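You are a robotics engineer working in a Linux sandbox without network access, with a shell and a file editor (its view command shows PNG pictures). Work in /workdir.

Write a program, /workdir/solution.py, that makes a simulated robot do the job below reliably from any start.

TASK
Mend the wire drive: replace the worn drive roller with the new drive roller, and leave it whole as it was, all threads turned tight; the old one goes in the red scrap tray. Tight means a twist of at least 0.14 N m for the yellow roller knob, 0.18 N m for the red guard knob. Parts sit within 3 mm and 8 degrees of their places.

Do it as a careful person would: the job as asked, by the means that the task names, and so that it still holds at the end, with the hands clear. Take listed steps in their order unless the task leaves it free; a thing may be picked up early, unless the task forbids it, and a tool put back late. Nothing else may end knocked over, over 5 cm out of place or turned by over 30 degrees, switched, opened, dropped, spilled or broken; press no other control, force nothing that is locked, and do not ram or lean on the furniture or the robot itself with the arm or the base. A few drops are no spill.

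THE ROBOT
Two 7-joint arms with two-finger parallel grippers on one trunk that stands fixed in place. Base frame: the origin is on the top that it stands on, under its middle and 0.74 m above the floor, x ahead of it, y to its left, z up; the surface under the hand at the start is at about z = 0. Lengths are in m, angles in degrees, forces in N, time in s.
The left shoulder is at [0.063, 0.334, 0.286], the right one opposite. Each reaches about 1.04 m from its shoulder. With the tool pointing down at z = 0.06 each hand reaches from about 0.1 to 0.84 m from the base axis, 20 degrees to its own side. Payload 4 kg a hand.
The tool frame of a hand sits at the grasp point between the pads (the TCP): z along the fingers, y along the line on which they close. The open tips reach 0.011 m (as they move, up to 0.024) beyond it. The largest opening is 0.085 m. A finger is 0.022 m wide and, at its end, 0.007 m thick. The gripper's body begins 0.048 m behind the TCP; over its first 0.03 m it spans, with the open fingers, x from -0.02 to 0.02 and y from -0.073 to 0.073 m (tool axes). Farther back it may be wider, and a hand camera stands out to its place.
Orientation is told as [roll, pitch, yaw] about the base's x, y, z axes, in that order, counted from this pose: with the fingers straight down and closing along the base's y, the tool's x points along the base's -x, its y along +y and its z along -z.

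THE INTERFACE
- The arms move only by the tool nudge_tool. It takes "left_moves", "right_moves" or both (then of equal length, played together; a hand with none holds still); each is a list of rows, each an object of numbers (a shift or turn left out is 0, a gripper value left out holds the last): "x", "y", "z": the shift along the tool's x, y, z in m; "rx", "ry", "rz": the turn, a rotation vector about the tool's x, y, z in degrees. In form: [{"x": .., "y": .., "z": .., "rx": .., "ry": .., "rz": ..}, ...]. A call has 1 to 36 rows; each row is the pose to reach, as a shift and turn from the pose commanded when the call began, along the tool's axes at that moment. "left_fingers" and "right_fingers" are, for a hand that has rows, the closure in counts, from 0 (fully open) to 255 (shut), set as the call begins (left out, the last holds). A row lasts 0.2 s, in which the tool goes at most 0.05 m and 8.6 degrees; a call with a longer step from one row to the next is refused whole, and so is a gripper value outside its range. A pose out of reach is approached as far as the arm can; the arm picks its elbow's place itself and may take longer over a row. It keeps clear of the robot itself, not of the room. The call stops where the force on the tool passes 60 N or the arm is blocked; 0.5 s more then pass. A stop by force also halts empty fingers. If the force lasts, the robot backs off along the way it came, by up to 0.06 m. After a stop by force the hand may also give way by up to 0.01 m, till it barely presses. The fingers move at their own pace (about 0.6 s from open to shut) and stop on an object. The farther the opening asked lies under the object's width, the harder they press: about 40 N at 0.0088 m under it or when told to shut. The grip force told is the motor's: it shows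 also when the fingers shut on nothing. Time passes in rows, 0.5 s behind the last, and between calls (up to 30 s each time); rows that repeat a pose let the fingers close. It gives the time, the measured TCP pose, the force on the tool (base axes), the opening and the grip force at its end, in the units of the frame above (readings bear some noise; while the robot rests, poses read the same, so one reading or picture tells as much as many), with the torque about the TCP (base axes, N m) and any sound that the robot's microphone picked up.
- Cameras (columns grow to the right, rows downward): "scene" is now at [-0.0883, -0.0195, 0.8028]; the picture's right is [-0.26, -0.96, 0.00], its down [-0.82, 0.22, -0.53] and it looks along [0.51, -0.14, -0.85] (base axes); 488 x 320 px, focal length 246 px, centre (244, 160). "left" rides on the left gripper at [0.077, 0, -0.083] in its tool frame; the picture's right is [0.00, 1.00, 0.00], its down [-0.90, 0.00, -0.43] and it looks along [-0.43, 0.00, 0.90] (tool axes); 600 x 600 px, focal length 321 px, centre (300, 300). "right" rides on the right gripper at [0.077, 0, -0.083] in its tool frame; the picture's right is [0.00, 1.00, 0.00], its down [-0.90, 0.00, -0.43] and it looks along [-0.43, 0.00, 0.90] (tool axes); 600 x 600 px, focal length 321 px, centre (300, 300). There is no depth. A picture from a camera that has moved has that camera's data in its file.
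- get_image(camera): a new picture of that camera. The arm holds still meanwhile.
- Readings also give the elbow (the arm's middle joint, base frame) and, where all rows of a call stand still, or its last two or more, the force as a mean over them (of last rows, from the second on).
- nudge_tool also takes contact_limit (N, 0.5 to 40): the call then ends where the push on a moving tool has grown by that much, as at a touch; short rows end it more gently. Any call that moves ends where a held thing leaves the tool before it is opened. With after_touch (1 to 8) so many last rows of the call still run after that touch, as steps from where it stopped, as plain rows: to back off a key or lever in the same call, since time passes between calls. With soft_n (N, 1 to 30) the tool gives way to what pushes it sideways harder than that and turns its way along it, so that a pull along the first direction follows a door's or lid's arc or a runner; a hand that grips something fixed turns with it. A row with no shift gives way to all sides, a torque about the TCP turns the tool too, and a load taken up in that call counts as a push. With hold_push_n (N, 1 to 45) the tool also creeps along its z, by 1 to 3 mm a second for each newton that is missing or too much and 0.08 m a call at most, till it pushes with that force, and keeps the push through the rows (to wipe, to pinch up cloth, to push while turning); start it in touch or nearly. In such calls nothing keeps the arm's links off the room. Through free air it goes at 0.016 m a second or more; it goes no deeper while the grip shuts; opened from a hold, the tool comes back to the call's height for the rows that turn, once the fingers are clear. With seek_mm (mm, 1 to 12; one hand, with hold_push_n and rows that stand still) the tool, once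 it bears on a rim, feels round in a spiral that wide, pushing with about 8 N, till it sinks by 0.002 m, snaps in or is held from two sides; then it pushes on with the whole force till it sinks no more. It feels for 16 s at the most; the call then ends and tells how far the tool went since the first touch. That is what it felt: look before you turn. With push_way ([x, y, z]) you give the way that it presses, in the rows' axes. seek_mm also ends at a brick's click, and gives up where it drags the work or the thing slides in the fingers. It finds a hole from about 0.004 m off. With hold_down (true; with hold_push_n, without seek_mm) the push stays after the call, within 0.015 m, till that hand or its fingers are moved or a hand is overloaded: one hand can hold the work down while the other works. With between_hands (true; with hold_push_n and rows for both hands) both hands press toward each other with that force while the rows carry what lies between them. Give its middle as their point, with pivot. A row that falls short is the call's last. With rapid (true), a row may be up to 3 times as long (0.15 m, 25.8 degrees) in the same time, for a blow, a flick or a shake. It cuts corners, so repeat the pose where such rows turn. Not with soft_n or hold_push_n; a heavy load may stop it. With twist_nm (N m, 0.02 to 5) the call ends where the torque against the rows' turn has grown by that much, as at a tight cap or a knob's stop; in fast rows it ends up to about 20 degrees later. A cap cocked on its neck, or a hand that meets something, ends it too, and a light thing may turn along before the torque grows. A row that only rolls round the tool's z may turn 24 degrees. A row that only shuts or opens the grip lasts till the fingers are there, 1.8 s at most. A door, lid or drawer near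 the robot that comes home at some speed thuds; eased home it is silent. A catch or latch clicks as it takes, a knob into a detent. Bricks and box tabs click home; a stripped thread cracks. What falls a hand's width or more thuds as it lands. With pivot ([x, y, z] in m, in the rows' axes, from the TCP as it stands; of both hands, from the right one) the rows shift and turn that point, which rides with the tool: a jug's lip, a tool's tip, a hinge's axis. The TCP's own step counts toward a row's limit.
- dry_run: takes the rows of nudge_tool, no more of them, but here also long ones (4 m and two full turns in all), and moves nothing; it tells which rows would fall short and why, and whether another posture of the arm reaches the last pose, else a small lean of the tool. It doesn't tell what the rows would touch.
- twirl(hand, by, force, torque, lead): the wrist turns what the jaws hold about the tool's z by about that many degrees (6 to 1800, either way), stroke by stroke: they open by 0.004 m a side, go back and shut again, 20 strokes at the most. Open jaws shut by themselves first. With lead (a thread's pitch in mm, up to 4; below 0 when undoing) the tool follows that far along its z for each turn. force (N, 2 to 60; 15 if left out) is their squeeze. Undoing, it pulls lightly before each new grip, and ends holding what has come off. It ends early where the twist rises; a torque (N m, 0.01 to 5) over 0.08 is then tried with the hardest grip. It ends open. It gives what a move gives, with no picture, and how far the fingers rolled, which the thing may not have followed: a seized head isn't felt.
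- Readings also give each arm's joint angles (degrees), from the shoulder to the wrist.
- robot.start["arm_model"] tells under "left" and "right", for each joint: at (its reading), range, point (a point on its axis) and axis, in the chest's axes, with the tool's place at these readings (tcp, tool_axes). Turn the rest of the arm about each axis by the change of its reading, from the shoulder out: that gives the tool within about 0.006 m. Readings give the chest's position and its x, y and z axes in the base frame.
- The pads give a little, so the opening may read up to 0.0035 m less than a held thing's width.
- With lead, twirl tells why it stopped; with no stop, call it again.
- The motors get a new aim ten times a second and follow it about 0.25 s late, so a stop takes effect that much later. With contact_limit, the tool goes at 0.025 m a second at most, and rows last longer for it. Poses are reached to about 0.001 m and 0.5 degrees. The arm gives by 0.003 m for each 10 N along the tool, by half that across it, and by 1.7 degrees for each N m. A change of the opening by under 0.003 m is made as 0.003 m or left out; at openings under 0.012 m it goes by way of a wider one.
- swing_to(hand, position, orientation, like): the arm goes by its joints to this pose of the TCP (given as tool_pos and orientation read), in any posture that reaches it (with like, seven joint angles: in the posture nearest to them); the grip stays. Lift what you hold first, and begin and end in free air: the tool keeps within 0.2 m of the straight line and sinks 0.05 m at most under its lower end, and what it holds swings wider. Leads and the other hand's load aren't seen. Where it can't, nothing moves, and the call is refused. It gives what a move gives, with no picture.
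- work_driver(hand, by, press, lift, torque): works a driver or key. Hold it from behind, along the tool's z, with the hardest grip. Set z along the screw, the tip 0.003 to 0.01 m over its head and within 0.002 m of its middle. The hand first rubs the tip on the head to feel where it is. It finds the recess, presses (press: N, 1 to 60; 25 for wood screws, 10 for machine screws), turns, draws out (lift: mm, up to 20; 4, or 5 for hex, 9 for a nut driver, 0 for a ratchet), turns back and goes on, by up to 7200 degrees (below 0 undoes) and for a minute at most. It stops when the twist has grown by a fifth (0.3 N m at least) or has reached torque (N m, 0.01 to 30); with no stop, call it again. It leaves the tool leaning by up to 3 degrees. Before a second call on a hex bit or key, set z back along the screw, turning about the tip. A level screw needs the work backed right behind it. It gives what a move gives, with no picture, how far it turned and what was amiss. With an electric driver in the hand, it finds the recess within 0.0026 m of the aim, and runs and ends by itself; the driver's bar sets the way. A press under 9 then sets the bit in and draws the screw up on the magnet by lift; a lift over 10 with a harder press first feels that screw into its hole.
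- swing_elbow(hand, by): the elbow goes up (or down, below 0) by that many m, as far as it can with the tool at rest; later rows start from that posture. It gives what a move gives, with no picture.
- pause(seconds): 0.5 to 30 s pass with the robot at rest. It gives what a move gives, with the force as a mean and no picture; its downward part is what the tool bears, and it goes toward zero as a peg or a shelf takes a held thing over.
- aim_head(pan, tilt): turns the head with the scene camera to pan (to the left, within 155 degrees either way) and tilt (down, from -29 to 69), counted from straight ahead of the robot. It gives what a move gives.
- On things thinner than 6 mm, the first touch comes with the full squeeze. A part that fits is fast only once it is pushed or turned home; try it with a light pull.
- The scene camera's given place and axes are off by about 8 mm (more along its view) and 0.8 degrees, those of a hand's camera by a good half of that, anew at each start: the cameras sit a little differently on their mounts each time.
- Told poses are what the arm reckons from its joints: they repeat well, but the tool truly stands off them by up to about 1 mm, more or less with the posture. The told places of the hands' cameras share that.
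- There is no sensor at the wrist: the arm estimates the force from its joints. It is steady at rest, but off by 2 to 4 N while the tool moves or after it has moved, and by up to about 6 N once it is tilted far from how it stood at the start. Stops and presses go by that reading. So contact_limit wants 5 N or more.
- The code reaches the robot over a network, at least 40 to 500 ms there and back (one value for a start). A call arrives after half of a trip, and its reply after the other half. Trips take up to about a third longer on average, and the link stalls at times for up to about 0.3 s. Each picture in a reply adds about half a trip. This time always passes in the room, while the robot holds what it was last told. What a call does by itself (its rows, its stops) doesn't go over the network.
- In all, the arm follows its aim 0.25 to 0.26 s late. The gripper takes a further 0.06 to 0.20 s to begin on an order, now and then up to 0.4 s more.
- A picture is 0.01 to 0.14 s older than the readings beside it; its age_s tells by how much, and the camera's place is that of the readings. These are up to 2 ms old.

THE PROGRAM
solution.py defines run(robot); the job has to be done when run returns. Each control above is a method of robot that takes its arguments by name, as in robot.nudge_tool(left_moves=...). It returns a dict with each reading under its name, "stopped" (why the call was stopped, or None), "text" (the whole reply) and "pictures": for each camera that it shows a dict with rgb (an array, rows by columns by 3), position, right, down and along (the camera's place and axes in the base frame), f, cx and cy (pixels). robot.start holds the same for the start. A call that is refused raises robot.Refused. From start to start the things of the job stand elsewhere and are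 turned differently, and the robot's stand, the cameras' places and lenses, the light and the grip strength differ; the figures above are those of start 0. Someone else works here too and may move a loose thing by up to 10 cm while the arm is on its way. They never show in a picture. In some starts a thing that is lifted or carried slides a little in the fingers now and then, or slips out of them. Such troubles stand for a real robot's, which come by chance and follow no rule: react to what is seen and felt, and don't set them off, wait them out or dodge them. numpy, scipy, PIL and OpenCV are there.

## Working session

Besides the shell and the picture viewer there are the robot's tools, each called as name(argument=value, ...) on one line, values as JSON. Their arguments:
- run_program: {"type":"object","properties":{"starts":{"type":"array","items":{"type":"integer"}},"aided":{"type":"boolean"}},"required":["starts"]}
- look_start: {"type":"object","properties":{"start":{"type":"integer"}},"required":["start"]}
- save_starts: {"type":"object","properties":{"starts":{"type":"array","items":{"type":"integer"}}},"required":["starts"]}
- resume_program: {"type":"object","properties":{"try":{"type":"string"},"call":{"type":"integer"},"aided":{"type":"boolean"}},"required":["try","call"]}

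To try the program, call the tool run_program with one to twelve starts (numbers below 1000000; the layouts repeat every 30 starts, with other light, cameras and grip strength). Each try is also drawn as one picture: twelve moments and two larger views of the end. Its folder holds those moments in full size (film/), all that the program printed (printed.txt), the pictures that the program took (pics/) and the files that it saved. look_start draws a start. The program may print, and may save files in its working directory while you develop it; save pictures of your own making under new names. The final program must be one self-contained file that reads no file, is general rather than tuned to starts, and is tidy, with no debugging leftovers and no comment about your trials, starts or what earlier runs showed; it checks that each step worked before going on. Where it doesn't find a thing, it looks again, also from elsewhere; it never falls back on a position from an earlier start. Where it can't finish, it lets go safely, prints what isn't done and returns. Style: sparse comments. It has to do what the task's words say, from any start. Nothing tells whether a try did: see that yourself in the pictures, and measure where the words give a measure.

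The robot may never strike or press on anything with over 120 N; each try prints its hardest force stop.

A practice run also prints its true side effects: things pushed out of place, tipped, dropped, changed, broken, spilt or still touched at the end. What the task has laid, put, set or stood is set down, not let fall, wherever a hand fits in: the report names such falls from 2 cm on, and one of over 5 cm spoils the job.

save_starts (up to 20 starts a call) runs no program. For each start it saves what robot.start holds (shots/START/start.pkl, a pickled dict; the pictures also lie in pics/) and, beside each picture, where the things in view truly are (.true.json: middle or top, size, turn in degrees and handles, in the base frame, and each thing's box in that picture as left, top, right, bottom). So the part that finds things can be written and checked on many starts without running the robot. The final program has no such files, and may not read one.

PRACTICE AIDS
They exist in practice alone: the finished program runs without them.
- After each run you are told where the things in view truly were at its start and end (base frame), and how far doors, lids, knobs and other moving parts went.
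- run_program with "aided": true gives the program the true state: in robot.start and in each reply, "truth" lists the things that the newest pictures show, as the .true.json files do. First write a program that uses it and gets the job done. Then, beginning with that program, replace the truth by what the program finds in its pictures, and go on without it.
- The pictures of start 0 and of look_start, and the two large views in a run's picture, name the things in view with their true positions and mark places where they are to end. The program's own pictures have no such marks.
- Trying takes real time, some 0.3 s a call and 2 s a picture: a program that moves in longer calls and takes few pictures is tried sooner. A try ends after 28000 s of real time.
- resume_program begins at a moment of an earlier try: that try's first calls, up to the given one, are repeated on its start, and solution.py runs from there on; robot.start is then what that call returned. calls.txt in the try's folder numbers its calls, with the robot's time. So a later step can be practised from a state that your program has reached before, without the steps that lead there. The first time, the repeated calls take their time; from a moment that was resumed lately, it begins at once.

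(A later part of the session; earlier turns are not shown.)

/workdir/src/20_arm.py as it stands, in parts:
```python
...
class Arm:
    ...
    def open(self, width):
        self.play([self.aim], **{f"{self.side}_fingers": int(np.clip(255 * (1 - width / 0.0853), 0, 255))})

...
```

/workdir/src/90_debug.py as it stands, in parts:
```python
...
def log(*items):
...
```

```bash
cd /workdir && cat src/30_job.py
```

```text
class Part:
    def __init__(self, name, shape, width, middle, depth, period, length=0.0):
        self.name, self.shape, self.width = name, shape, width
        self.middle, self.depth = middle, depth  # where the pads take it, and how far that lies beyond the TCP
        self.period = period  # the turn after which it fits its seat again; 0 for a knob
        self.spine = np.linspace(-length, length, 5)[:, None] / 2 * [0, 1, 0]
        self.pose = self.seat = self.held = None
        self.lost = False

    def grip(self, pose, yaw, lean=0.0):
        tool = tool_pose(pose.apply(self.middle * UP), yaw, lean)
        return tool.shifted(-tool.R[:, 2] * (self.depth + 0.011 * abs(np.sin(lean * DEG))))

    def gap(self, points):
        return apart(points[..., None, :], self.pose.apply(self.spine)).min(-1) - self.width / 2


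SHOULDER = np.array([0.063, -0.334, 0.286])
LOOKOUTS = [((0.31, -0.13), 0), ((0.26, 0.03), 0), ((0.33, -0.31), 0), ((0.27, -0.12), -90),
            ((0.30, 0.10), -90), ((0.42, -0.05), 0), ((0.27, -0.15), -180), ((0.42, -0.25), 0)]
HIGH, ABOVE_DRIVE = 0.32, 0.185
DRIVE_BOXES = np.array([[[-0.05, -0.132, -0.1], [0.078, 0.092, 0.011]], [[-0.03, -0.135, -0.1], [0.067, 0.09, 0.132]]])
THREAD, STUD = 0.0062, 0.012
TIGHT = {RED: 0.18, YELLOW: 0.14}


def hand_points(opening):
    """Points on the outside of the hand, in the tool's frame."""
    sections = [(0.011, opening / 2 + 0.007, 0.022), (0.011, opening / 2 + 0.013, 0.0),
                (0.015, opening / 2 + 0.025, -0.025), (0.02, 0.073, -0.048), (0.04, 0.073, -0.08), (0.045, 0.05, -0.13)]
    points = [[a * x, b * y, z] for x, y, z in sections for a in (-1, 1) for b in (-1, 1)]
    return np.array(points + [[x, y, z] for x in (0.06, 0.1) for y in (-0.025, 0.025) for z in (-0.07, -0.11)])


class Job:
    def __init__(self, robot):
        self.robot, self.arm = robot, Arm(robot, "right")
        self.red = Part("the red knob", RED, 0.0265, 0.0085, 0.0185, 0)
        self.yellow = Part("the yellow knob", YELLOW, 0.0265, 0.0085, 0.0185, 0)
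        self.guard = Part("the guard", GUARD, 0.054, 0.006, 0.017, 360, length=0.12)
        self.worn = Part("the worn roller", WORN, 0.04, 0.006, 0.019, 90)
        self.new = Part("the new roller", NEW, 0.04, 0.006, 0.019, 90)
        self.parts = [self.red, self.yellow, self.guard, self.worn, self.new]
        self.camera = self.drive = self.tray = None
        self.table = grid((0.25, -0.05), 0.36, 4 * MM, 0.0)
        self.bare = np.zeros(self.table.shape[:2], bool)

    # Moving

    def go(self, *goals, **options):
        arrived = self.arm.move(*goals, **options)
        self.check_hold()
        if not arrived:
            raise Failure(f"the arm didn't get there ({self.arm.stopped})")

    def carried(self):
        return next((part for part in self.parts if part.held), None)

    def check_hold(self):
        part = self.carried()
        if part and self.arm.stopped:
            self.arm.play([self.arm.aim] * 3)
        if part and self.arm["width"] < part.width - 0.012:
            part.pose, part.held, part.lost = self.arm.pose @ part.held, None, True
            raise Failure(f"{part.name} slipped out of the fingers")

    def unwind(self):
        """Brings the elbow back up after the wrist's turning has swung it aside."""
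        if abs(self.arm["joint angles"][2]) > 35:
            self.go(self.arm.aim.at_height(max(self.arm.aim.p[2], 0.26)))
            self.arm.swing(self.drive.apply([-0.03, 0, 0.28]))

    def route(self, goal, height=ABOVE_DRIVE):
        level = max(height, goal.p[2])
        return [self.arm.aim.at_height(max(level, self.arm.aim.p[2])), goal.at_height(level), goal]

    def travel(self, goal, height=ABOVE_DRIVE):
        rise, *onward = self.route(goal, height)
        if apart(goal.p, rise.p) < 0.012 and abs(wrap(heading(goal) - heading(rise))) < 10:
            return self.go(goal)
        if rise.p[2] > self.arm.aim.p[2] + MM:
            self.go(rise, step=0.02)
        self.go(*onward)

    def press_down(self, goal, force=6):
        """Lowers the tool to a touch; tells how far above the goal that came."""
        self.arm.move(goal, step=3 * MM, contact_limit=force)
        self.check_hold()
        return self.arm.pose.p[2] - goal.p[2]

    def clearance(self, tool, opening, but=None):
        points = tool.apply(hand_points(opening))
        local = self.drive.inverse().apply(points)
        outside = np.maximum(DRIVE_BOXES[:, None, 0] - local, local - DRIVE_BOXES[:, None, 1]).max(-1)
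        leaflet = 0.085 + 0.35 * local[:, 2] - local[:, 0]
        gaps = [outside.min(), max(leaflet.min(), 0.006)]
        low = points[points[:, 2] < 0.03]
        gaps += [part.gap(low).min() for part in self.parts
                 if part.pose and part is not but and not part.held and part.pose.p[2] < 0.02 and len(low)]
        return min(gaps)

    # Looking

    def look(self):
        reply = self.robot.get_image(camera="right")
        note_truth(self, reply)  #D
        self.camera = self.camera or Camera(reply["pictures"]["right"])
        view = View(reply["pictures"]["right"], self.camera)
        view.tool = view.told @ self.arm.lens.inverse() if self.arm.lens else self.arm.pose
        log("    cam", (view.tool.p - self.arm.pose.p) * 1e3, (view.tool.p - self.arm.aim.p) * 1e3)  #D
        return view

    def lookouts(self):
        for (x, y), yaw in LOOKOUTS:
            goal = tool_pose([x, y, HIGH], yaw)
            if self.arm.move(*self.route(goal)):
                yield self.look()

    def map_table(self, view):
        colours, seen = view.plan(self.table)
        colours = cv2.GaussianBlur(colours, (0, 0), 0.7)
        grey = colours.mean(-1)
        relief = cv2.morphologyEx(grey, cv2.MORPH_GRADIENT, np.ones((3, 3), np.uint8))
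        plain = (np.ptp(colours, axis=-1) < 0.15 * grey) & (relief < 0.11 * grey) & (grey > 75)
        self.bare |= seen & plain

    def survey(self):
        left = Arm(self.robot, "left")
        left.retire()
        left.move(Pose([0.38, 0.45, 0.4], left.aim.R))
        self.arm.retire()
        self.arm.swing([*LOOKOUTS[0][0], HIGH + 0.04])
        for view in self.lookouts():
            rough = find_drive(view)
            self.drive = rough and self.study(rough, view)
            if self.drive:
                break
        else:
            raise Failure("the drive wasn't found")
        for part in self.parts:
            part.seat = self.drive @ SEATS[part.shape]
            part.pose = None if part is self.new else part.seat
        log("mount", self.camera.mount * 1e3, "drive", self.drive.p, self.drive.yaw)  #D
        for count, view in enumerate(self.lookouts()):
            self.map_table(view)
            self.tray = self.tray or find_tray(view)
            self.new.pose = self.new.pose or self.spot(self.new, view, self.drive.p, 0.4)
            if count >= 1 and self.tray and self.new.pose:
                return
        raise Failure("the new roller wasn't found" if self.tray else "the scrap tray wasn't found")

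    def study(self, rough, first):
        views = [first]
        for x, y, z, yaw in ((0, 0.055, 0.22, 0), (0, 0.055, 0.16, 0), (0.02, 0, 0.17, 0), (0, 0, 0.16, -90),
                             (0, 0.055, 0.16, -90), (0, 0, 0.2, -135), (0, 0.055, 0.17, -180)):
            if self.arm.move(tool_pose(rough.apply([x, y, z]), rough.yaw + yaw)):
                views.append(self.look())
        drive = calibrate(self.camera, views, rough)
        if drive:
            self.arm.agree_with(views)
            for view in views:
                self.map_table(view)
        return drive

    def spot(self, part, view, near, radius):
        seen = sightings(part.shape, view, near, radius)
        log("spot", part.name, [(round(m, 2), p.p, p.yaw) for m, p in seen])  #D
        for match, pose in seen:
            if match > 0.68:
                if part is self.guard and abs(wrap(pose.yaw - part.pose.yaw)) > 90:
                    return pose @ Pose(0 * UP, about_z(180))
                return pose
        return None

    def search(self, part):
        self.arm.open(0.085)
        for view in self.lookouts():
            pose = self.spot(part, view, part.pose.at_height(0).p, 0.35)
            if pose:
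                return pose
        raise Failure(f"{part.name} wasn't found")

    def rise_of(self, part, most=0.014):
        """How far the part stands above its seat, or None if it isn't seen there."""
        view, slack = self.look(), np.array([0.25 * MM, 0.6 * MM, 3 * MM, 0, 0, (part.period > 0) * 3 * DEG])
        poses = [part.shape.fit([view], part.seat.shifted(z * UP), slack, 2 * MM, self.arm.pose.R)
                 for z in np.arange(0, most, 3 * MM)]
        pose = max(poses, key=lambda pose: part.shape.match(view, pose))
        match = part.shape.match(view, pose)
        log("rise", part.name, (pose.p - part.seat.p) * 1e3, pose.yaw - part.seat.yaw, match)  #D
        return pose.p[2] - part.seat.p[2] if match > 0.6 else None

    def measure_hold(self, part):
        """Finds how the part sits in the fingers."""
        view, shape = self.look(), part.shape
        tool = view.tool
        expected = tool @ part.held
        roll = {0: 0, 90: 4, 360: 0.5}[part.period] * DEG
        kept = shape.fit([view], expected, np.array([1 * MM, 1 * MM, 0, 0, 0, roll]), 2 * MM, tool.R)
        slack = np.array([4 * MM, 0.7 * MM, 4 * MM, 1 * DEG, 6 * DEG, 2 * roll])
        slid = max((shape.settle(view, expected.shifted(tool.R @ [x, 0, z]), slack, 3 * MM, tool.R)
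                    for x in np.arange(-10, 11, 5) * MM for z in (0, 6 * MM)), key=lambda pose: shape.match(view, pose))
        log("hold", part.name, (tool.inverse() @ kept).p * 1e3, kept.yaw - heading(tool), shape.match(view, kept), "free", (tool.inverse() @ slid).p * 1e3, slid.yaw - heading(tool), slid.tilt, shape.match(view, slid))  #D
        pose = slid if shape.match(view, slid) > shape.match(view, kept) + (0.07 if part.period else 0.3) else kept
        pose is slid and log("slid", part.name, (tool.inverse() @ pose).p * 1e3, pose.tilt)  #D
        if shape.match(view, pose) > 0.5:
            part.held = tool.inverse() @ pose

    # Taking and putting down

    def close_on(self, part):
        self.arm.shut()
        if abs(self.arm["width"] - part.width) > 0.004:
            self.arm.open(part.width + 0.016)
            raise Failure(f"the fingers missed {part.name}")
        part.held = self.arm.pose.inverse() @ part.pose
        self.measure_hold(part)

    def choose_grip(self, part, opening):
        base = part.pose.yaw + (90 if part is self.guard else 0) if part.period else self.drive.yaw
        period = {0: 30, 90: 90, 360: 180}[part.period]
        options = []
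        for yaw in wrap(base + np.arange(0, 360, period) + 141) - 141:
            for lean in (0, -10, 10, -20, 20) if part.period == 90 else (0,):
                tool = part.grip(part.pose, yaw, lean)
                room = self.clearance(tool, opening, part)
                if room > 0.002:
                    options.append((abs(yaw + 70) / 90 + abs(lean) / 4 - 150 * min(room, 0.02), tool))
        for _, tool in sorted(options, key=lambda option: option[0]):
            if self.arm.reaches(*self.route(tool)):
                return tool
        raise Failure(f"the hand can't get at {part.name}")

    def pick_up(self, part):
        """Takes a part from the table, looking for it anew at each stage of the way."""
        opening = part.width + 0.018
        for _ in range(6):
            tool = self.choose_grip(part, opening)
            self.arm.open(opening)
            for height, radius in ((0.14, 0.13), (0.04, 0.13), (0.04, 0.02)):
                self.travel(tool.shifted(height * UP))
                pose = self.spot(part, self.look(), part.pose.p, radius)
                if not pose or apart(pose.p, part.pose.p) > 0.008:
                    part.pose = pose or self.search(part)
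                    break
                spin = wrap(pose.yaw - part.pose.yaw, min(part.period, 180)) if part.period else 0.0
                tool = Pose(pose.p + about_z(spin) @ (tool.p - part.pose.p), about_z(spin) @ tool.R)
                part.pose = pose
            else:
                if self.press_down(tool, 8) < 2 * MM:
                    return self.close_on(part)
        raise Failure(f"{part.name} couldn't be picked up")

    def take_from_seat(self, part, yaw):
        self.arm.open(part.width + 0.012)
        tool = part.grip(part.seat, self.drive.yaw + yaw)
        self.travel(tool.shifted(0.035 * UP))
        if self.rise_of(part) is None:
            raise Failure(f"{part.name} isn't on its seat")
        if self.press_down(tool, 8) > 2 * MM:
            raise Failure(f"something is in the way at {part.name}")
        self.close_on(part)
        self.go(self.arm.aim.shifted(0.032 * UP), step=0.005)

    def let_go(self, part):
        part.pose, part.held = self.arm.pose @ part.held, None
        self.arm.open(part.width + 0.01)

    def free_places(self, part, yaws):
        """Poses of the tool that put the part on bare table, the handiest first."""
        bare = cv2.morphologyEx(self.bare.astype(np.uint8), cv2.MORPH_CLOSE, np.ones((3, 3), np.uint8))
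        room = distance_transform_edt(np.pad(bare, 1))[1:-1, 1:-1] * 4 * MM
        for other in self.parts:
            if other.pose and other is not part and other.pose.p[2] < 0.02:
                room = np.minimum(room, other.gap(self.table) - 0.012)
        room[(self.drive.inverse().apply(self.table)[..., 0] > 0.07) | (apart(self.table, 0 * UP) < 0.11)] = 0
        awkward = (apart(self.table, part.seat.p) + 3 * np.maximum(0.33 - apart(self.table, SHOULDER), 0)
                   + 3 * np.maximum(0.22 - apart(self.table, 0 * UP), 0))
        options = []
        for order, yaw in enumerate(self.drive.yaw + np.array(yaws)):
            along = np.round(part.spine @ about_z(yaw + 90).T / (4 * MM)).astype(int)[:, :2]
            spare = np.min([np.roll(room, shift, (0, 1)) for shift in along], 0) - part.width / 2
            cost = awkward - 5 * np.minimum(spare, 0.04) + 0.03 * order
            options += [(cost[i, j], i, j, yaw) for i, j in np.argwhere(spare > 0.016) if i % 3 == j % 3 == 0]
        tried = []
        for _, i, j, yaw in sorted(options):
            if len(tried) < 25 and all(apart(self.table[i, j], spot) > 0.03 or yaw != other for spot, other in tried):
                tried.append((self.table[i, j], yaw))
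                yield part.grip(Pose(self.table[i, j]), yaw)

    def set_down(self, part, places):
        """Sets the part down at the first of the tool's poses that will do."""
        for tool in places:
            if self.clearance(tool, part.width + 0.018, part) > 0.005 and self.arm.reaches(*self.route(tool)):
                before = part.held
                self.travel(tool.shifted(0.025 * UP))
                self.measure_hold(part)
                tool = tool @ before @ part.held.inverse()
                if self.press_down(tool.shifted(-6 * MM * UP)) < 0.012:
                    self.let_go(part)
                    return self.go(self.arm.aim.shifted(0.045 * UP), step=0.015)
        raise Failure(f"there is no place for {part.name}")

    def park(self, part):
        self.set_down(part, self.free_places(part, (-90, 0)))
        part.pose = part.pose.at_height(0)
        part.pose = self.spot(part, self.look(), part.pose.p, 0.03) or part.pose

    def scrap(self, part):
        for _ in range(3):
            self.travel(tool_pose(self.tray.p + [0.06, 0, 0.22], 0))
            tray = find_tray(self.look())
            log("tray", tray and tray.p, tray and tray.yaw)  #D
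            if not tray:
                self.tray = next(filter(None, map(find_tray, self.lookouts())), None)
                if not self.tray:
                    raise Failure("the scrap tray wasn't found")
                continue
            settled, self.tray = apart(tray.p, self.tray.p) < 0.03, tray
            if settled:
                break
        yaw = wrap(self.tray.yaw + 30, 90) - 30
        spot = self.tray.p + about_z(yaw) @ [0.012, 0, 0.004]
        self.set_down(part, (part.grip(Pose(spot), yaw, lean) for lean in (0, 7, 14, 21)))
        view = self.look()
        pose = part.shape.settle(view, Pose(part.pose.p).at_height(0.004), LYING, 5 * MM)
        log("scrapped", pose.p, part.shape.match(view, pose))  #D
        if part.shape.match(view, pose) < 0.4:
            raise Failure(f"{part.name} isn't seen in the tray")
        part.pose = pose

    # Fitting

    def tool_for(self, part, rise):
        """The tool's pose that holds the part this far above its seat."""
        goal = part.seat.shifted(rise * UP)
        spin = wrap(self.drive.yaw - heading(goal @ part.held.inverse()))
        if part.period:
            spin = round(spin / part.period) * part.period
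        return goal @ Pose(0 * UP, about_z(spin)) @ part.held.inverse()

    def slip_on(self, part, clear, rest):
        """Lowers the part from the height clear of its posts to where it rests on them."""
        self.travel(self.tool_for(part, clear + 0.015))
        for attempt in range(3):
            self.measure_hold(part)
            self.go(self.tool_for(part, clear + 0.003), step=0.006)
            self.measure_hold(part)
            goal = self.tool_for(part, rest - 0.004)
            short = self.press_down(goal, 7) - 0.004
            log("slip_on", part.name, short * 1e3, (self.arm.pose.p - goal.p) * 1e3)  #D
            if short > 0.003:
                self.arm.play([self.arm.aim] * 5, hold_push_n=10, seek_mm=3 + attempt)
                self.check_hold()
                goal = self.arm.pose.at_height(goal.p[2])
                short = self.press_down(goal, 7) - 0.004
                log("sought", part.name, short * 1e3)  #D
            if short < 0.003:
                return
            self.go(self.arm.aim.shifted((clear - rest - short + 0.008) * UP), step=0.005)
        raise Failure(f"{part.name} didn't go onto its seat")

    def mount(self, part):
        self.slip_on(part, 0.018 if part is self.guard else 0.024, 0.0)
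        self.let_go(part)
        self.go(self.arm.aim.shifted(0.035 * UP), step=0.01)
        rise = self.rise_of(part)
        if rise is None or rise > 0.0015:
            raise Failure(f"{part.name} doesn't sit on its seat")
        part.pose = part.seat

    def straddle(self, knob, yaw):
        """Sets the open fingers round a knob on its thread; tells how far it stands above its seat."""
        rise = self.rise_of(knob)
        if rise is None:
            raise Failure(f"{knob.name} isn't on its thread")
        knob.pose = knob.seat.shifted(max(rise, 0) * UP)
        tool = knob.grip(knob.pose, self.drive.yaw + yaw).shifted(0.5 * MM * UP)
        self.go(tool, step=0.008)
        return rise

    def unscrew(self, knob):
        self.arm.open(0.04)
        self.travel(knob.grip(knob.seat, self.drive.yaw - 180).shifted(0.03 * UP))
        last, force = -1.0, 35
        for _ in range(9):
            rise = self.straddle(knob, -180)
            force = 60 if rise < last + 0.5 * MM else force
            last = rise
            if "come off" in self.arm.twirl(by=-720, force=force, lead=-1.0):
                knob.pose = knob.seat.at_height(self.arm.pose.p[2] - knob.depth - knob.middle - 0.5 * MM)
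                self.close_on(knob)
                return self.go(self.arm.aim.shifted(0.015 * UP), step=0.005)
        raise Failure(f"{knob.name} didn't come off")

    def screw_on(self, knob):
        self.slip_on(knob, STUD, THREAD)
        self.let_go(knob)
        self.straddle(knob, 0)
        for _ in range(9):
            stop = self.arm.twirl(by=720, force=35, lead=1.0, torque=0.2)
            if self.straddle(knob, 0) < 1.2 * MM and stop and self.tighten(knob):
                knob.pose = knob.seat
                return
        raise Failure(f"{knob.name} didn't get tight")

    def tighten(self, knob):
        """Turns on in small steps to about twice the twist asked; tells whether it is surely tight."""
        def twist_after(degrees):
            self.arm.play([self.arm.aim @ Pose(0 * UP, about_z(degrees))] * 3)
            return self.arm["ft_torque"][2]

        free = np.mean([twist_after(2.0) for _ in range(5)][1:])
        self.arm.shut()
        twists = [0.0]
        for _ in range(36):
            twists.append(twist_after(1.25) - free)
            spare = sorted(twists)[-2] - TIGHT[knob.shape]
            if spare > 0.13:
                break
        self.arm.open(0.04)
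        log("tight", knob.name, free, np.array(twists).round(2).tolist())  #D
        return spare > 0.06

    # The job

    def recover(self, part):
        """Finds where a part that slipped out has come to rest."""
        self.go(self.arm.aim.shifted(0.02 * UP), step=0.01)
        self.arm.open(0.085)
        self.travel(part.grip(part.seat, self.drive.yaw - 90 * (part is self.guard)).shifted(0.05 * UP))
        if self.rise_of(part) is not None:
            part.pose = part.seat
        else:
            part.pose = self.search(part)
        part.lost = False

    def take(self, part):
        self.unwind()
        if part.lost:
            self.recover(part)
        if apart(part.pose.p, part.seat.p) > 0.005 or part.pose.p[2] < 0.02:
            self.pick_up(part)
        elif part.period:
            self.take_from_seat(part, -90 if part is self.guard else 0)
        else:
            self.unscrew(part)

    def persist(self, part, put):
        for attempt in range(4):
            try:
                if not part.held:
                    self.take(part)
                    self.go(self.arm.aim.shifted(0.02 * UP), step=0.005); self.measure_hold(part)  #D
                return put(part)
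            except Failure as failure:
                log("FAILURE", failure)  #D
                if attempt == 3:
                    raise

    def steps(self):
        red, yellow, guard, worn, new = self.parts
        return [
            ("take off the red knob", red, self.park),
            ("take off the guard", guard, self.park),
            ("take off the yellow knob", yellow, self.park),
            ("scrap the worn roller", worn, self.scrap),
            ("fit the new roller", new, self.mount),
            ("screw on the yellow knob", yellow, self.screw_on),
            ("fit the guard", guard, self.mount),
            ("screw on the red knob", red, self.screw_on),
        ]

    def withdraw(self):
        self.arm.move(self.arm.aim.at_height(max(self.arm.aim.p[2], 0.28)), step=0.02)


def run(robot):
    job = Job(robot)
    steps = job.steps()
    try:
        job.survey()
        while steps:
            log("=====", steps[0][0])  #D
            job.persist(*steps[0][1:])
            steps.pop(0)
        print("Done: the new roller is fitted, both knobs are tight and the worn roller is in the tray.")
    except (Failure, robot.Refused) as failure:
        print(f"Stopped: {failure}. Not done: " + "; ".join(step[0] for step in steps) + ".")
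    job.withdraw()
```

```bash
cd /workdir && cat dev.py && cat lg.sh troubles.py && cat x_stress.py && cat t16.py && ls runs
```

```text
import json, glob, numpy as np
from PIL import Image
def load(f):
    d = json.load(open(f.replace('.png', '.json')))
    d = {k: (np.array(v) if isinstance(v, list) else v) for k, v in d.items()}
    d['rgb'] = np.array(Image.open(f).convert('RGB')); d['file'] = f
    return d
def pics(run, cam='right'):
    return [load(f) for f in sorted(glob.glob(f'{run}/pics/*_{cam}.png'))]
def truth(s):
    T = {}
    for c in ['scene', 'left', 'right']:
        for t in json.load(open(f'shots/{s%30}/pics/000_{c}.true.json'))['things']:
            if 'centre' in t: T[t['name']] = t
    return T

def overlay(view, items, crop=None, zoom=3, centre=None, half=90):
    import cv2
    if centre is None: centre = view.project(items[0][1].p)
    c = np.round(centre).astype(int)
    im = np.clip(view.rgb, 0, 255).astype(np.uint8)
    im = cv2.copyMakeBorder(im, 400, 400, 400, 400, cv2.BORDER_CONSTANT)
    x0, y0 = np.clip(c, -100, 700) - half
    im = cv2.resize(im[y0+400:y0+400+2*half, x0+400:x0+400+2*half], None, fx=zoom, fy=zoom, interpolation=cv2.INTER_CUBIC)
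    for shape, pose in items:
        pts, _ = shape.outline(view, pose)
        for u, v in view.project(pose.apply(pts)):
            cv2.circle(im, (int(round((u-x0+.5)*zoom-.5)), int(round((v-y0+.5)*zoom-.5))), 1, (0, 255, 0), -1)
    return im[::-1, ::-1]
def sheet(ims, out, cols=3):
    h = max(i.shape[0] for i in ims); w = max(i.shape[1] for i in ims)
    M = np.zeros((h*((len(ims)+cols-1)//cols), w*min(cols,len(ims)), 3), np.uint8)
    for k, i in enumerate(ims): M[h*(k//cols):h*(k//cols)+i.shape[0], w*(k%cols):w*(k%cols)+i.shape[1]] = i
    Image.fromarray(M).save(out)
def runcam(run, G):
    import re
    P = pics(run)[1:]
    cam = G['Camera'](P[0])
    d = G['find_drive'](G['View'](P[0], cam))
    V = [G['View'](p, cam) for p in P[:8]]
    f = G['calibrate'](cam, V, d)
    return cam, f, [None] + [G['View'](p, cam) for p in P]
CAM = np.array([[0, 1, 0], [-.9, 0, -.43], [-.43, 0, .9]]).T
def toolof(view, G):
    a = np.arctan2(.43, .9); R = np.array([[0, 1, 0], [-np.cos(a), 0, -np.sin(a)], [-np.sin(a), 0, np.cos(a)]]).T
    return view.told @ G['Pose']([.077, 0, -.083], R).inverse()
def events(run):
    import re
    n=0; tr=''
    for l in open(run+'/log.txt'):
        w=l.split()
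        if len(w)>2 and w[1]=='pic': n=int(w[2]); tr=l
        elif len(w)>4 and w[1] in('hold','spot','rise'):
            name=w[3]; key={'guard':'cle'}.get(name,name[:3])
            m=re.search(key+r':\[(-?\d+),(-?\d+),(-?\d+)\],(-?\d+),(\d+)',tr)
            yield n,w[1],name,l,(list(map(float,m.groups())) if m else None)
def tools(run, G):
    import re
    from scipy.spatial.transform import Rotation
    out=[None]
    for l in open(run+'/log.txt'):
        w=l.split()
        if len(w)<3: continue
        if w[1]=='r': n=[float(x) for x in re.findall(r'-?\d+\.\d*',l)]
        if w[1]=='pic': out.append(G['Pose'](n[1:4],Rotation.from_euler('xyz',n[4:7],degrees=True).as_matrix()@G['DOWN']))
    return out
#!/bin/bash
# lg.sh run pattern : short view of a log
grep -v " dry " runs/$1/log.txt | grep -E "${2:-.}" | cut -c1-${3:-200}
import sys,re,numpy as np
for run in sys.argv[1:]:
    last={}; out=[]; P=None; w_=1; lastP=None
    for l in open(run+'/log.txt'):
        w=l.split()
        if len(w)<3: continue
        if w[1]=='r':
            n=[float(x) for x in re.findall(r'-?\d+\.\d*',l)]; P=np.array(n[1:4])*1e3; w_=n[11]
            if 'left the tool' in l: out.append('%d SLIP z=%d'%(n[0],P[2]))
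        if w[1]=='pic':
            for k,x,y,z,yaw,t in re.findall(r'(\w+):\[(-?\d+),(-?\d+),(-?\d+)\],(-?\d+),(\d+)',l):
                p=np.array([x,y,z],float)
                if k in last and p[2]<15 and last[k][0][2]<15 and np.linalg.norm(p-last[k][0])>12:
                    out.append('%s MOVED %s %s->%s tool %s->%s'%(w[0],k,last[k][0][:2].astype(int),p[:2].astype(int),(last[k][1]-last[k][0]).astype(int),(P-last[k][0]).astype(int)))
                if int(t)>8 and (k not in last or last[k][2]<=8): out.append('%s TILT %s %s %s'%(w[0],k,p,t))
                last[k]=(p,P,int(t))
    print(run[5:],' ; '.join(out))
def run(robot):
    job = Job(robot); job.survey()
    red, yellow, guard, worn, new = job.parts
    def take(part):
        job.take(part)
    job.persist(red, job.park)
    def lift_and_back(part):
        start = job.arm.aim
        job.go(start.at_height(0.185), step=0.006)
        job.measure_hold(part)
        job.go(start.shifted(0.01 * UP))
        job.press_down(start.shifted(-0.01 * UP)); job.let_go(part); part.pose = part.pose.at_height(0)
    for k in range(14):
        for part in (red, red, new):
            log("=====", part.name)
            try:
                if part.lost:
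                    job.arm.open(0.085); job.look()
                    part.pose = job.search(part); part.lost = False
                tool = job.choose_grip(part, part.width + .018)
                job.arm.open(part.width + .018)
                job.travel(tool.shifted(0.04 * UP), 0.08)
                pose = job.spot(part, job.look(), part.pose.p, .13)
                if not pose or apart(pose.p, part.pose.p) > .002:
                    part.pose = pose or part.pose; job.pick_up(part)
                else:
                    job.press_down(tool, 8); job.arm.shut(); part.held = job.arm.pose.inverse() @ part.pose
                lift_and_back(part)
            except Failure as f:
                log("FAILURE", f)
import sys,time,re; sys.path.insert(0,'.')
exec(open('solution.py').read())
from dev import *
def log(*a): print(a[1])
np.set_printoptions(precision=0,suppress=True,linewidth=200,legacy='1.25')
cam,f,V=runcam('runs/016_start8',globals())
for idx in ((21,22,25),(22,25,28),(21,28),(23,24,26)):
    t=time.time(); vs=[V[i] for i in idx]
    print([(round(p.tilt),round(p.yaw),round(p.p[2]*1e3)) for p in hunt(GUARD,vs,f@SEATS[GUARD])])
    p=resting_pose(GUARD,vs,f@SEATS[GUARD]); print(p and p.apply(.006*UP)*1e3,time.time()-t)
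p=resting_pose(RED,[V[i] for i in (22,23,26)],Pose([.3,0.05,0]))
p=resting_pose(NEW,[V[i] for i in (21,22,25)],Pose([.36,-0.05,0]))
p=resting_pose(RED,[V[i] for i in (9,10,1)],Pose([.29,0.155,0]))
002_start1
004_start0
005_start0
006_start0
007_start0
008_start0
009_start0
010_start0
011_start10
011_start14
011_start17
011_start22
011_start3
011_start6
012_start0
012_start5
013_start0
013_start5
014_start0
014_start5
015_start0
015_start5
016_start1
016_start10
016_start17
016_start2
016_start3
016_start4
016_start6
016_start7
016_start8
016_start9
017_start4
017_start8
018_start4
018_start8
```

View /workdir/start0/pics/000_scene.png

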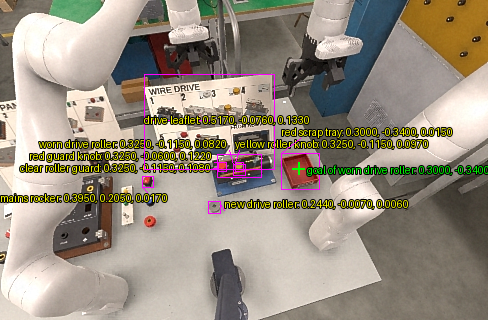

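```bash
cd /workdir && ls runs/016_start8 runs/016_start8/pics | head -40; ls start0/pics view | head -60
```

```text
runs/016_start8:
calls.txt
film
film.png
log.txt
pics
printed.txt
solution.py

runs/016_start8/pics:
000_left.json
000_left.png
000_right.json
000_right.png
000_scene.json
000_scene.png
008_right.json
008_right.png
010_right.json
010_right.png
012_right.json
012_right.png
015_right.json
015_right.png
017_right.json
017_right.png
019_right.json
019_right.png
022_right.json
022_right.png
024_right.json
024_right.png
028_right.json
028_right.png
031_right.json
031_right.png
039_right.json
039_right.png
043_right.json
043_right.png
start0/pics:
000_left.json
000_left.png
000_right.json
000_right.png
000_scene.json
000_scene.png

view:
a.png
b.png
c.png
scenes0.png
scenes1.png
scenes2.png
```

View /workdir/start0/pics/000_right.png

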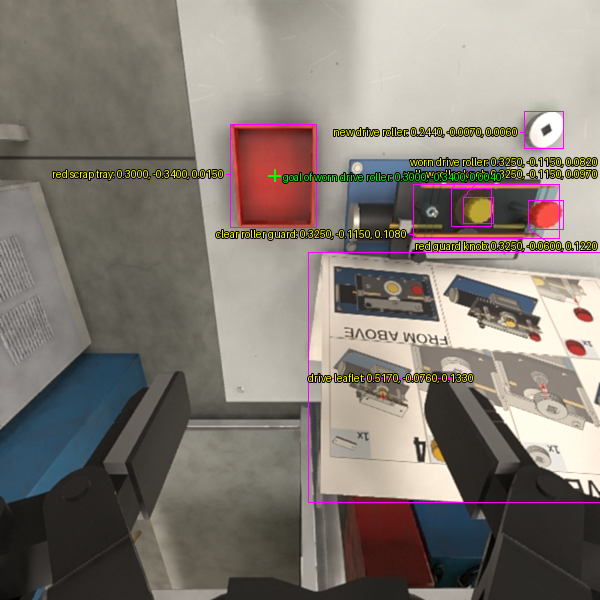

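```bash
cd /workdir && python -c "
from PIL import Image
import glob
im=Image.open('runs/016_start8/pics/000_left.png'); 
fs=['shots/%d/pics/000_%s.png'%(s,c) for s in (0,1,2) for c in ('left','right')]
M=Image.new('RGB',(1500,1000))
for k,f in enumerate(fs): M.paste(Image.open(f).rotate(180).resize((500,500)),(500*(k%3),500*(k//3)))
M.save('view/a.png')"; ls runs/004_start0/pics runs/002_start1/pics | head -50
```

```text
runs/002_start1/pics:
000_left.json
000_left.png
000_right.json
000_right.png
000_scene.json
000_scene.png

runs/004_start0/pics:
000_left.json
000_left.png
000_right.json
000_right.png
000_scene.json
000_scene.png
003_right.json
003_right.png
006_right.json
006_right.png
008_right.json
008_right.png
010_right.json
010_right.png
012_right.json
012_right.png
015_right.json
015_right.png
017_right.json
017_right.png
019_right.json
019_right.png
022_right.json
022_right.png
024_right.json
024_right.png
026_right.json
026_right.png
028_right.json
028_right.png
032_right.json
032_right.png
036_right.json
036_right.png
041_right.json
041_right.png
```

View /workdir/view/a.png

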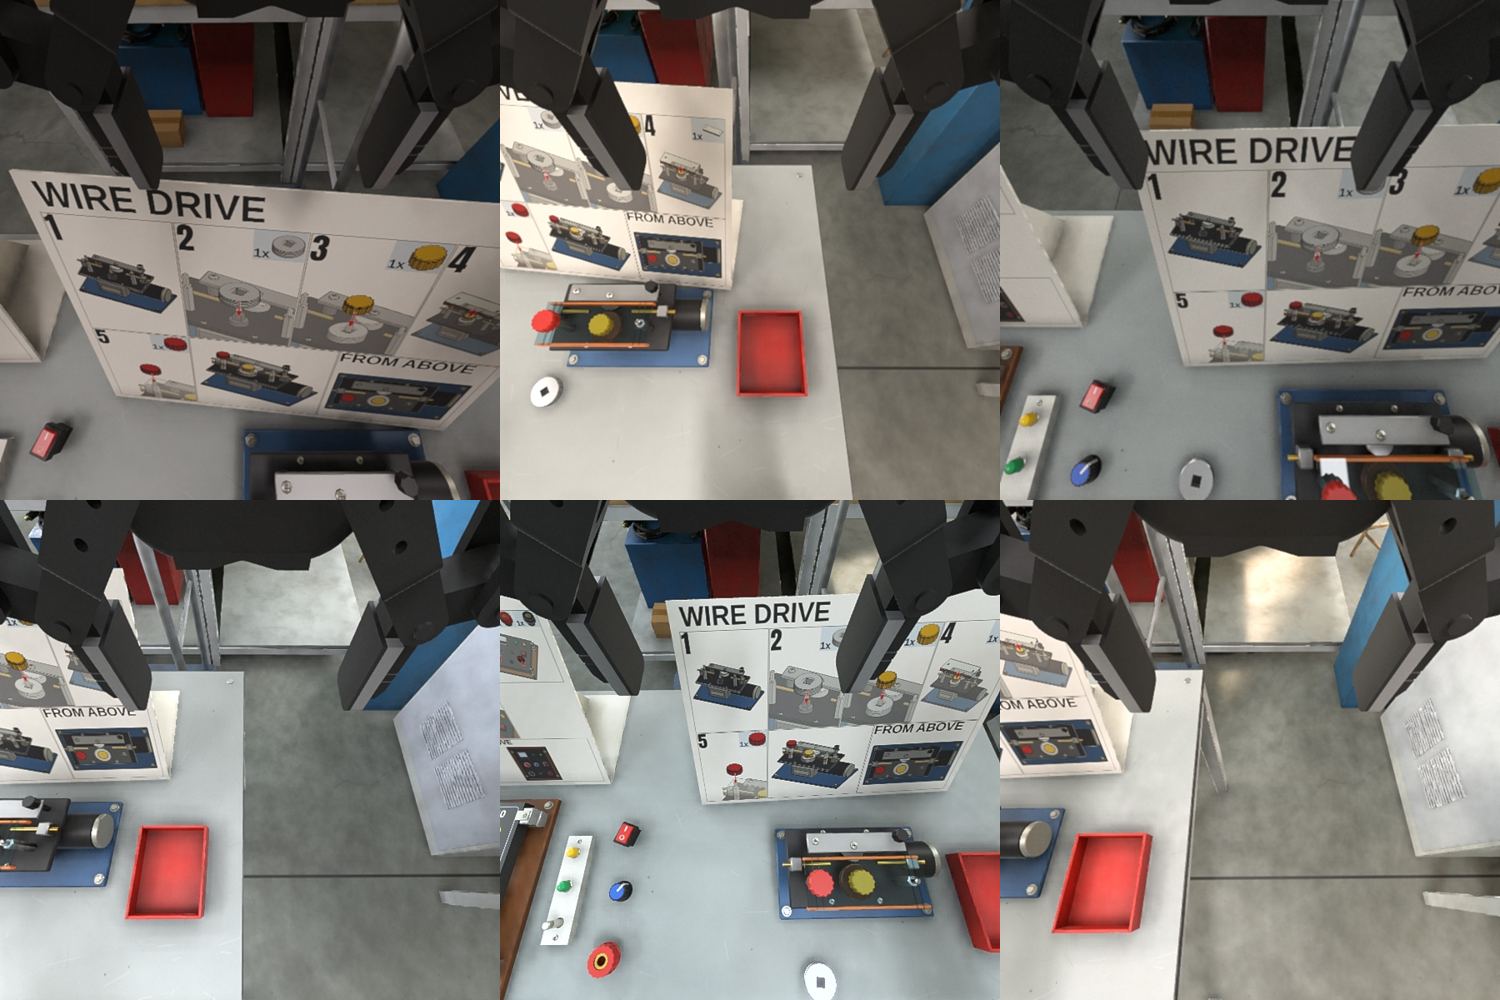

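```bash
cd /workdir && cat > margins.py <<'E'
import sys,re,collections,numpy as np
D=collections.defaultdict(list)
for run in sys.argv[1:]:
    for l in open(run+'/log.txt'):
        w=l.split()
        if len(w)<4: continue
        n=[float(x) for x in re.findall(r'-?\d+\.\d*(?:e-?\d+)?',l)][1:]
        if w[1]=='rise': D['rise match '+w[3]].append(n[-1])
        if w[1] in('slip_on','sought'): D[w[1]+' '+w[3]].append(n[0])
        if w[1]=='hold': D['hold match '+w[3]].append(max(n[4],n[-1]) if w[3] not in('red','yellow') else n[4])
        if w[1]=='spot' and n: D['spot '+w[3]].append(n[0])
        if w[1]=='scrapped': D['scrapped'].append(n[-1])
for k in sorted(D):
    v=np.sort(D[k]); print(k,len(v),np.round(v if k[:2] in('sl','so') else np.r_[v[:4],np.median(v)],1 if k[:2] in('sl','so') else 2).tolist())
E
python margins.py runs/015_* runs/016_*; ./lg.sh 016_start3 "=====|slip_on|sought|tight|hold|rise" 170 | tail -42
```

```text
hold match guard 72 [0.54, 0.74, 0.79, 0.82, 0.92]
hold match new 44 [0.57, 0.68, 0.7, 0.73, 0.84]
hold match red 72 [0.29, 0.45, 0.53, 0.76, 0.87]
hold match worn 32 [0.64, 0.71, 0.71, 0.74, 0.88]
hold match yellow 73 [0.61, 0.72, 0.74, 0.76, 0.86]
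rise match guard 26 [0.07, 0.1, 0.12, 0.13, 0.86]
rise match new 12 [0.27, 0.75, 0.76, 0.77, 0.78]
rise match red 88 [0.86, 0.87, 0.88, 0.88, 0.93]
rise match worn 13 [0.82, 0.83, 0.84, 0.85, 0.89]
rise match yellow 85 [0.05, 0.06, 0.06, 0.07, 0.9]
scrapped 11 [0.81, 0.84, 0.88, 0.91, 0.92]
slip_on guard 10 [-0.7, -0.5, -0.5, -0.3, -0.3, -0.3, -0.1, -0.1, -0.1, -0.1]
slip_on new 11 [-0.8, -0.7, -0.3, -0.2, -0.2, -0.1, 0.0, 0.0, 0.1, 8.6, 9.1]
slip_on red 10 [-0.5, -0.4, -0.3, -0.2, -0.2, 0.0, 3.1, 3.2, 3.5, 3.8]
slip_on yellow 11 [-1.9, -0.0, -0.0, -0.0, 0.0, 0.1, 0.1, 2.3, 3.1, 3.2, 4.7]
sought new 2 [-2.6, -0.7]
sought red 4 [-3.4, -3.0, -2.7, -2.5]
sought yellow 3 [-2.8, -2.3, -0.6]
spot guard 68 [0.31, 0.35, 0.37, 0.37, 0.88]
spot new 58 [0.49, 0.6, 0.63, 0.64, 0.85]
spot red 46 [0.77, 0.93, 0.93, 0.94, 0.96]
spot yellow 48 [0.6, 0.71, 0.73, 0.76, 0.96]
  566.0 rise the worn roller [-0.17    0.4869  0.2257] 0.252 0.846
  570.6 hold the worn roller [-0.29  0.06 25.5 ] -0.047 0.834 free [-0.66  0.11 25.85] 0.156 0.619 0.853
  575.0 hold the worn roller [-0.38  0.18 25.5 ] -0.171 0.910 free [-0.33  0.25 25.35] 0.717 0.590 0.908
  582.7 hold the worn roller [-0.55 -0.22 25.5 ] 0.236 0.941 free [-0.35 -0.22 25.14] -0.117 0.745 0.935
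  589.9 ===== fit the new roller
  610.9 hold the new roller [ 0.85 -0.54 27.18] 0.021 0.888 free [ 0.81 -0.55 27.22] -0.089 0.130 0.889
  613.2 hold the new roller [ 0.78 -0.4  27.18] 0.106 0.892 free [ 0.18 -0.38 27.89] -0.108 0.471 0.918
  618.2 hold the new roller [ 1.31 -0.28 27.18] 0.540 0.837 free [ 0.78 -0.36 27.82] -0.080 0.527 0.873
  619.9 hold the new roller [ 0.82  0.35 27.18] 0.483 0.876 free [ 0.41  0.28 27.64] -0.353 0.564 0.880
  624.6 slip_on the new roller 0.094 [0.08 0.68 4.09]
  627.3 rise the new roller [-0.0883  0.2412  0.3587] -0.864 0.845
  627.3 ===== screw on the yellow knob
  642.6 hold the yellow knob [-0.55  1.22 27.3 ] 89.456 0.893 free [-1.54  1.11 28.02] 89.451 2.672 0.894
  644.6 hold the yellow knob [-0.38  1.29 27.3 ] 89.456 0.892 free [-1.37  1.24 28.28] 89.453 1.525 0.905
  650.9 hold the yellow knob [-1.41  0.1  27.3 ] 89.456 0.837 free [-2.71  0.18 28.79] 89.451 0.853 0.899
  652.5 hold the yellow knob [-1.94  0.3  27.3 ] 89.456 0.868 free [-3.44  0.28 28.56] 89.445 2.805 0.876
  655.5 slip_on the yellow knob 4.698 [ 0.21 -0.25  8.7 ]
  675.5 sought the yellow knob -0.602
  676.6 rise the yellow knob [-0.12  0.02  6.09] 0.000 0.879
  728.1 rise the yellow knob [-0.04  0.06  3.96] -0.000 0.929
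  784.6 rise the yellow knob [-0.07  0.29  1.75] -0.000 0.918
  848.1 rise the yellow knob [-0.1405  0.3518 -0.1154] 0.000 0.920
  870.7 tight the yellow knob 0.075 (0.000 0.140 0.120 0.010 0.040 0.320 0.320)
  870.7 ===== fit the guard
  889.8 hold the guard [ 0.13  0.04 23.4 ] 90.058 0.925 free [ 0.1   0.04 23.69] 90.047 0.058 0.958
  892.1 hold the guard [ 0.33  0.24 23.4 ] 90.042 0.938 free [ 0.3   0.24 23.74] 90.047 0.098 0.970
  898.5 hold the guard [ 2.03  1.54 23.4 ] 89.969 0.898 free [ 2.27  1.57 23.32] 90.010 0.421 0.939
  900.1 hold the guard [ 2.22  1.26 23.4 ] 90.071 0.910 free [ 2.22  1.25 23.57] 90.078 0.349 0.925
  904.5 slip_on the guard -0.118 [0.14 0.4  3.88]
  907.3 rise the guard [0.     0.3953 0.3449] 0.173 0.890
  907.3 ===== screw on the red knob
  921.1 hold the red knob [ 0.24  1.11 26.8 ] 59.282 0.832 free [-2.01  0.82 28.77] 59.273 4.121 0.867
  923.4 hold the red knob [ 0.42  1.52 26.8 ] 59.282 0.783 free [-1.91  1.27 29.3 ] 59.278 2.403 0.886
  928.7 hold the red knob [-2.89  0.15 29.3 ] 59.282 0.875 free [-1.9   0.32 28.21] 59.262 1.315 0.918
  930.3 hold the red knob [-3.05 -0.17 29.3 ] 59.282 0.838 free [-2.33 -0.13 28.24] 59.276 0.496 0.878
  933.5 slip_on the red knob 3.511 [0.18 0.04 7.51]
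  940.3 sought the red knob -2.489
  941.5 rise the red knob [0.1  0.15 5.44] 0.000 0.935
  993.4 rise the red knob [-0.04  0.07  3.39] -0.000 0.924
 1050.0 rise the red knob [0.01 0.19 1.16] -0.000 0.940
 1113.5 rise the red knob [ 0.0243  0.088  -0.6001] -0.000 0.939
 1142.8 tight the red knob -0.052 (0.000 0.090 0.080 0.190 0.140 0.180 0.010 0.320 0.210 0.180 0.330)
```

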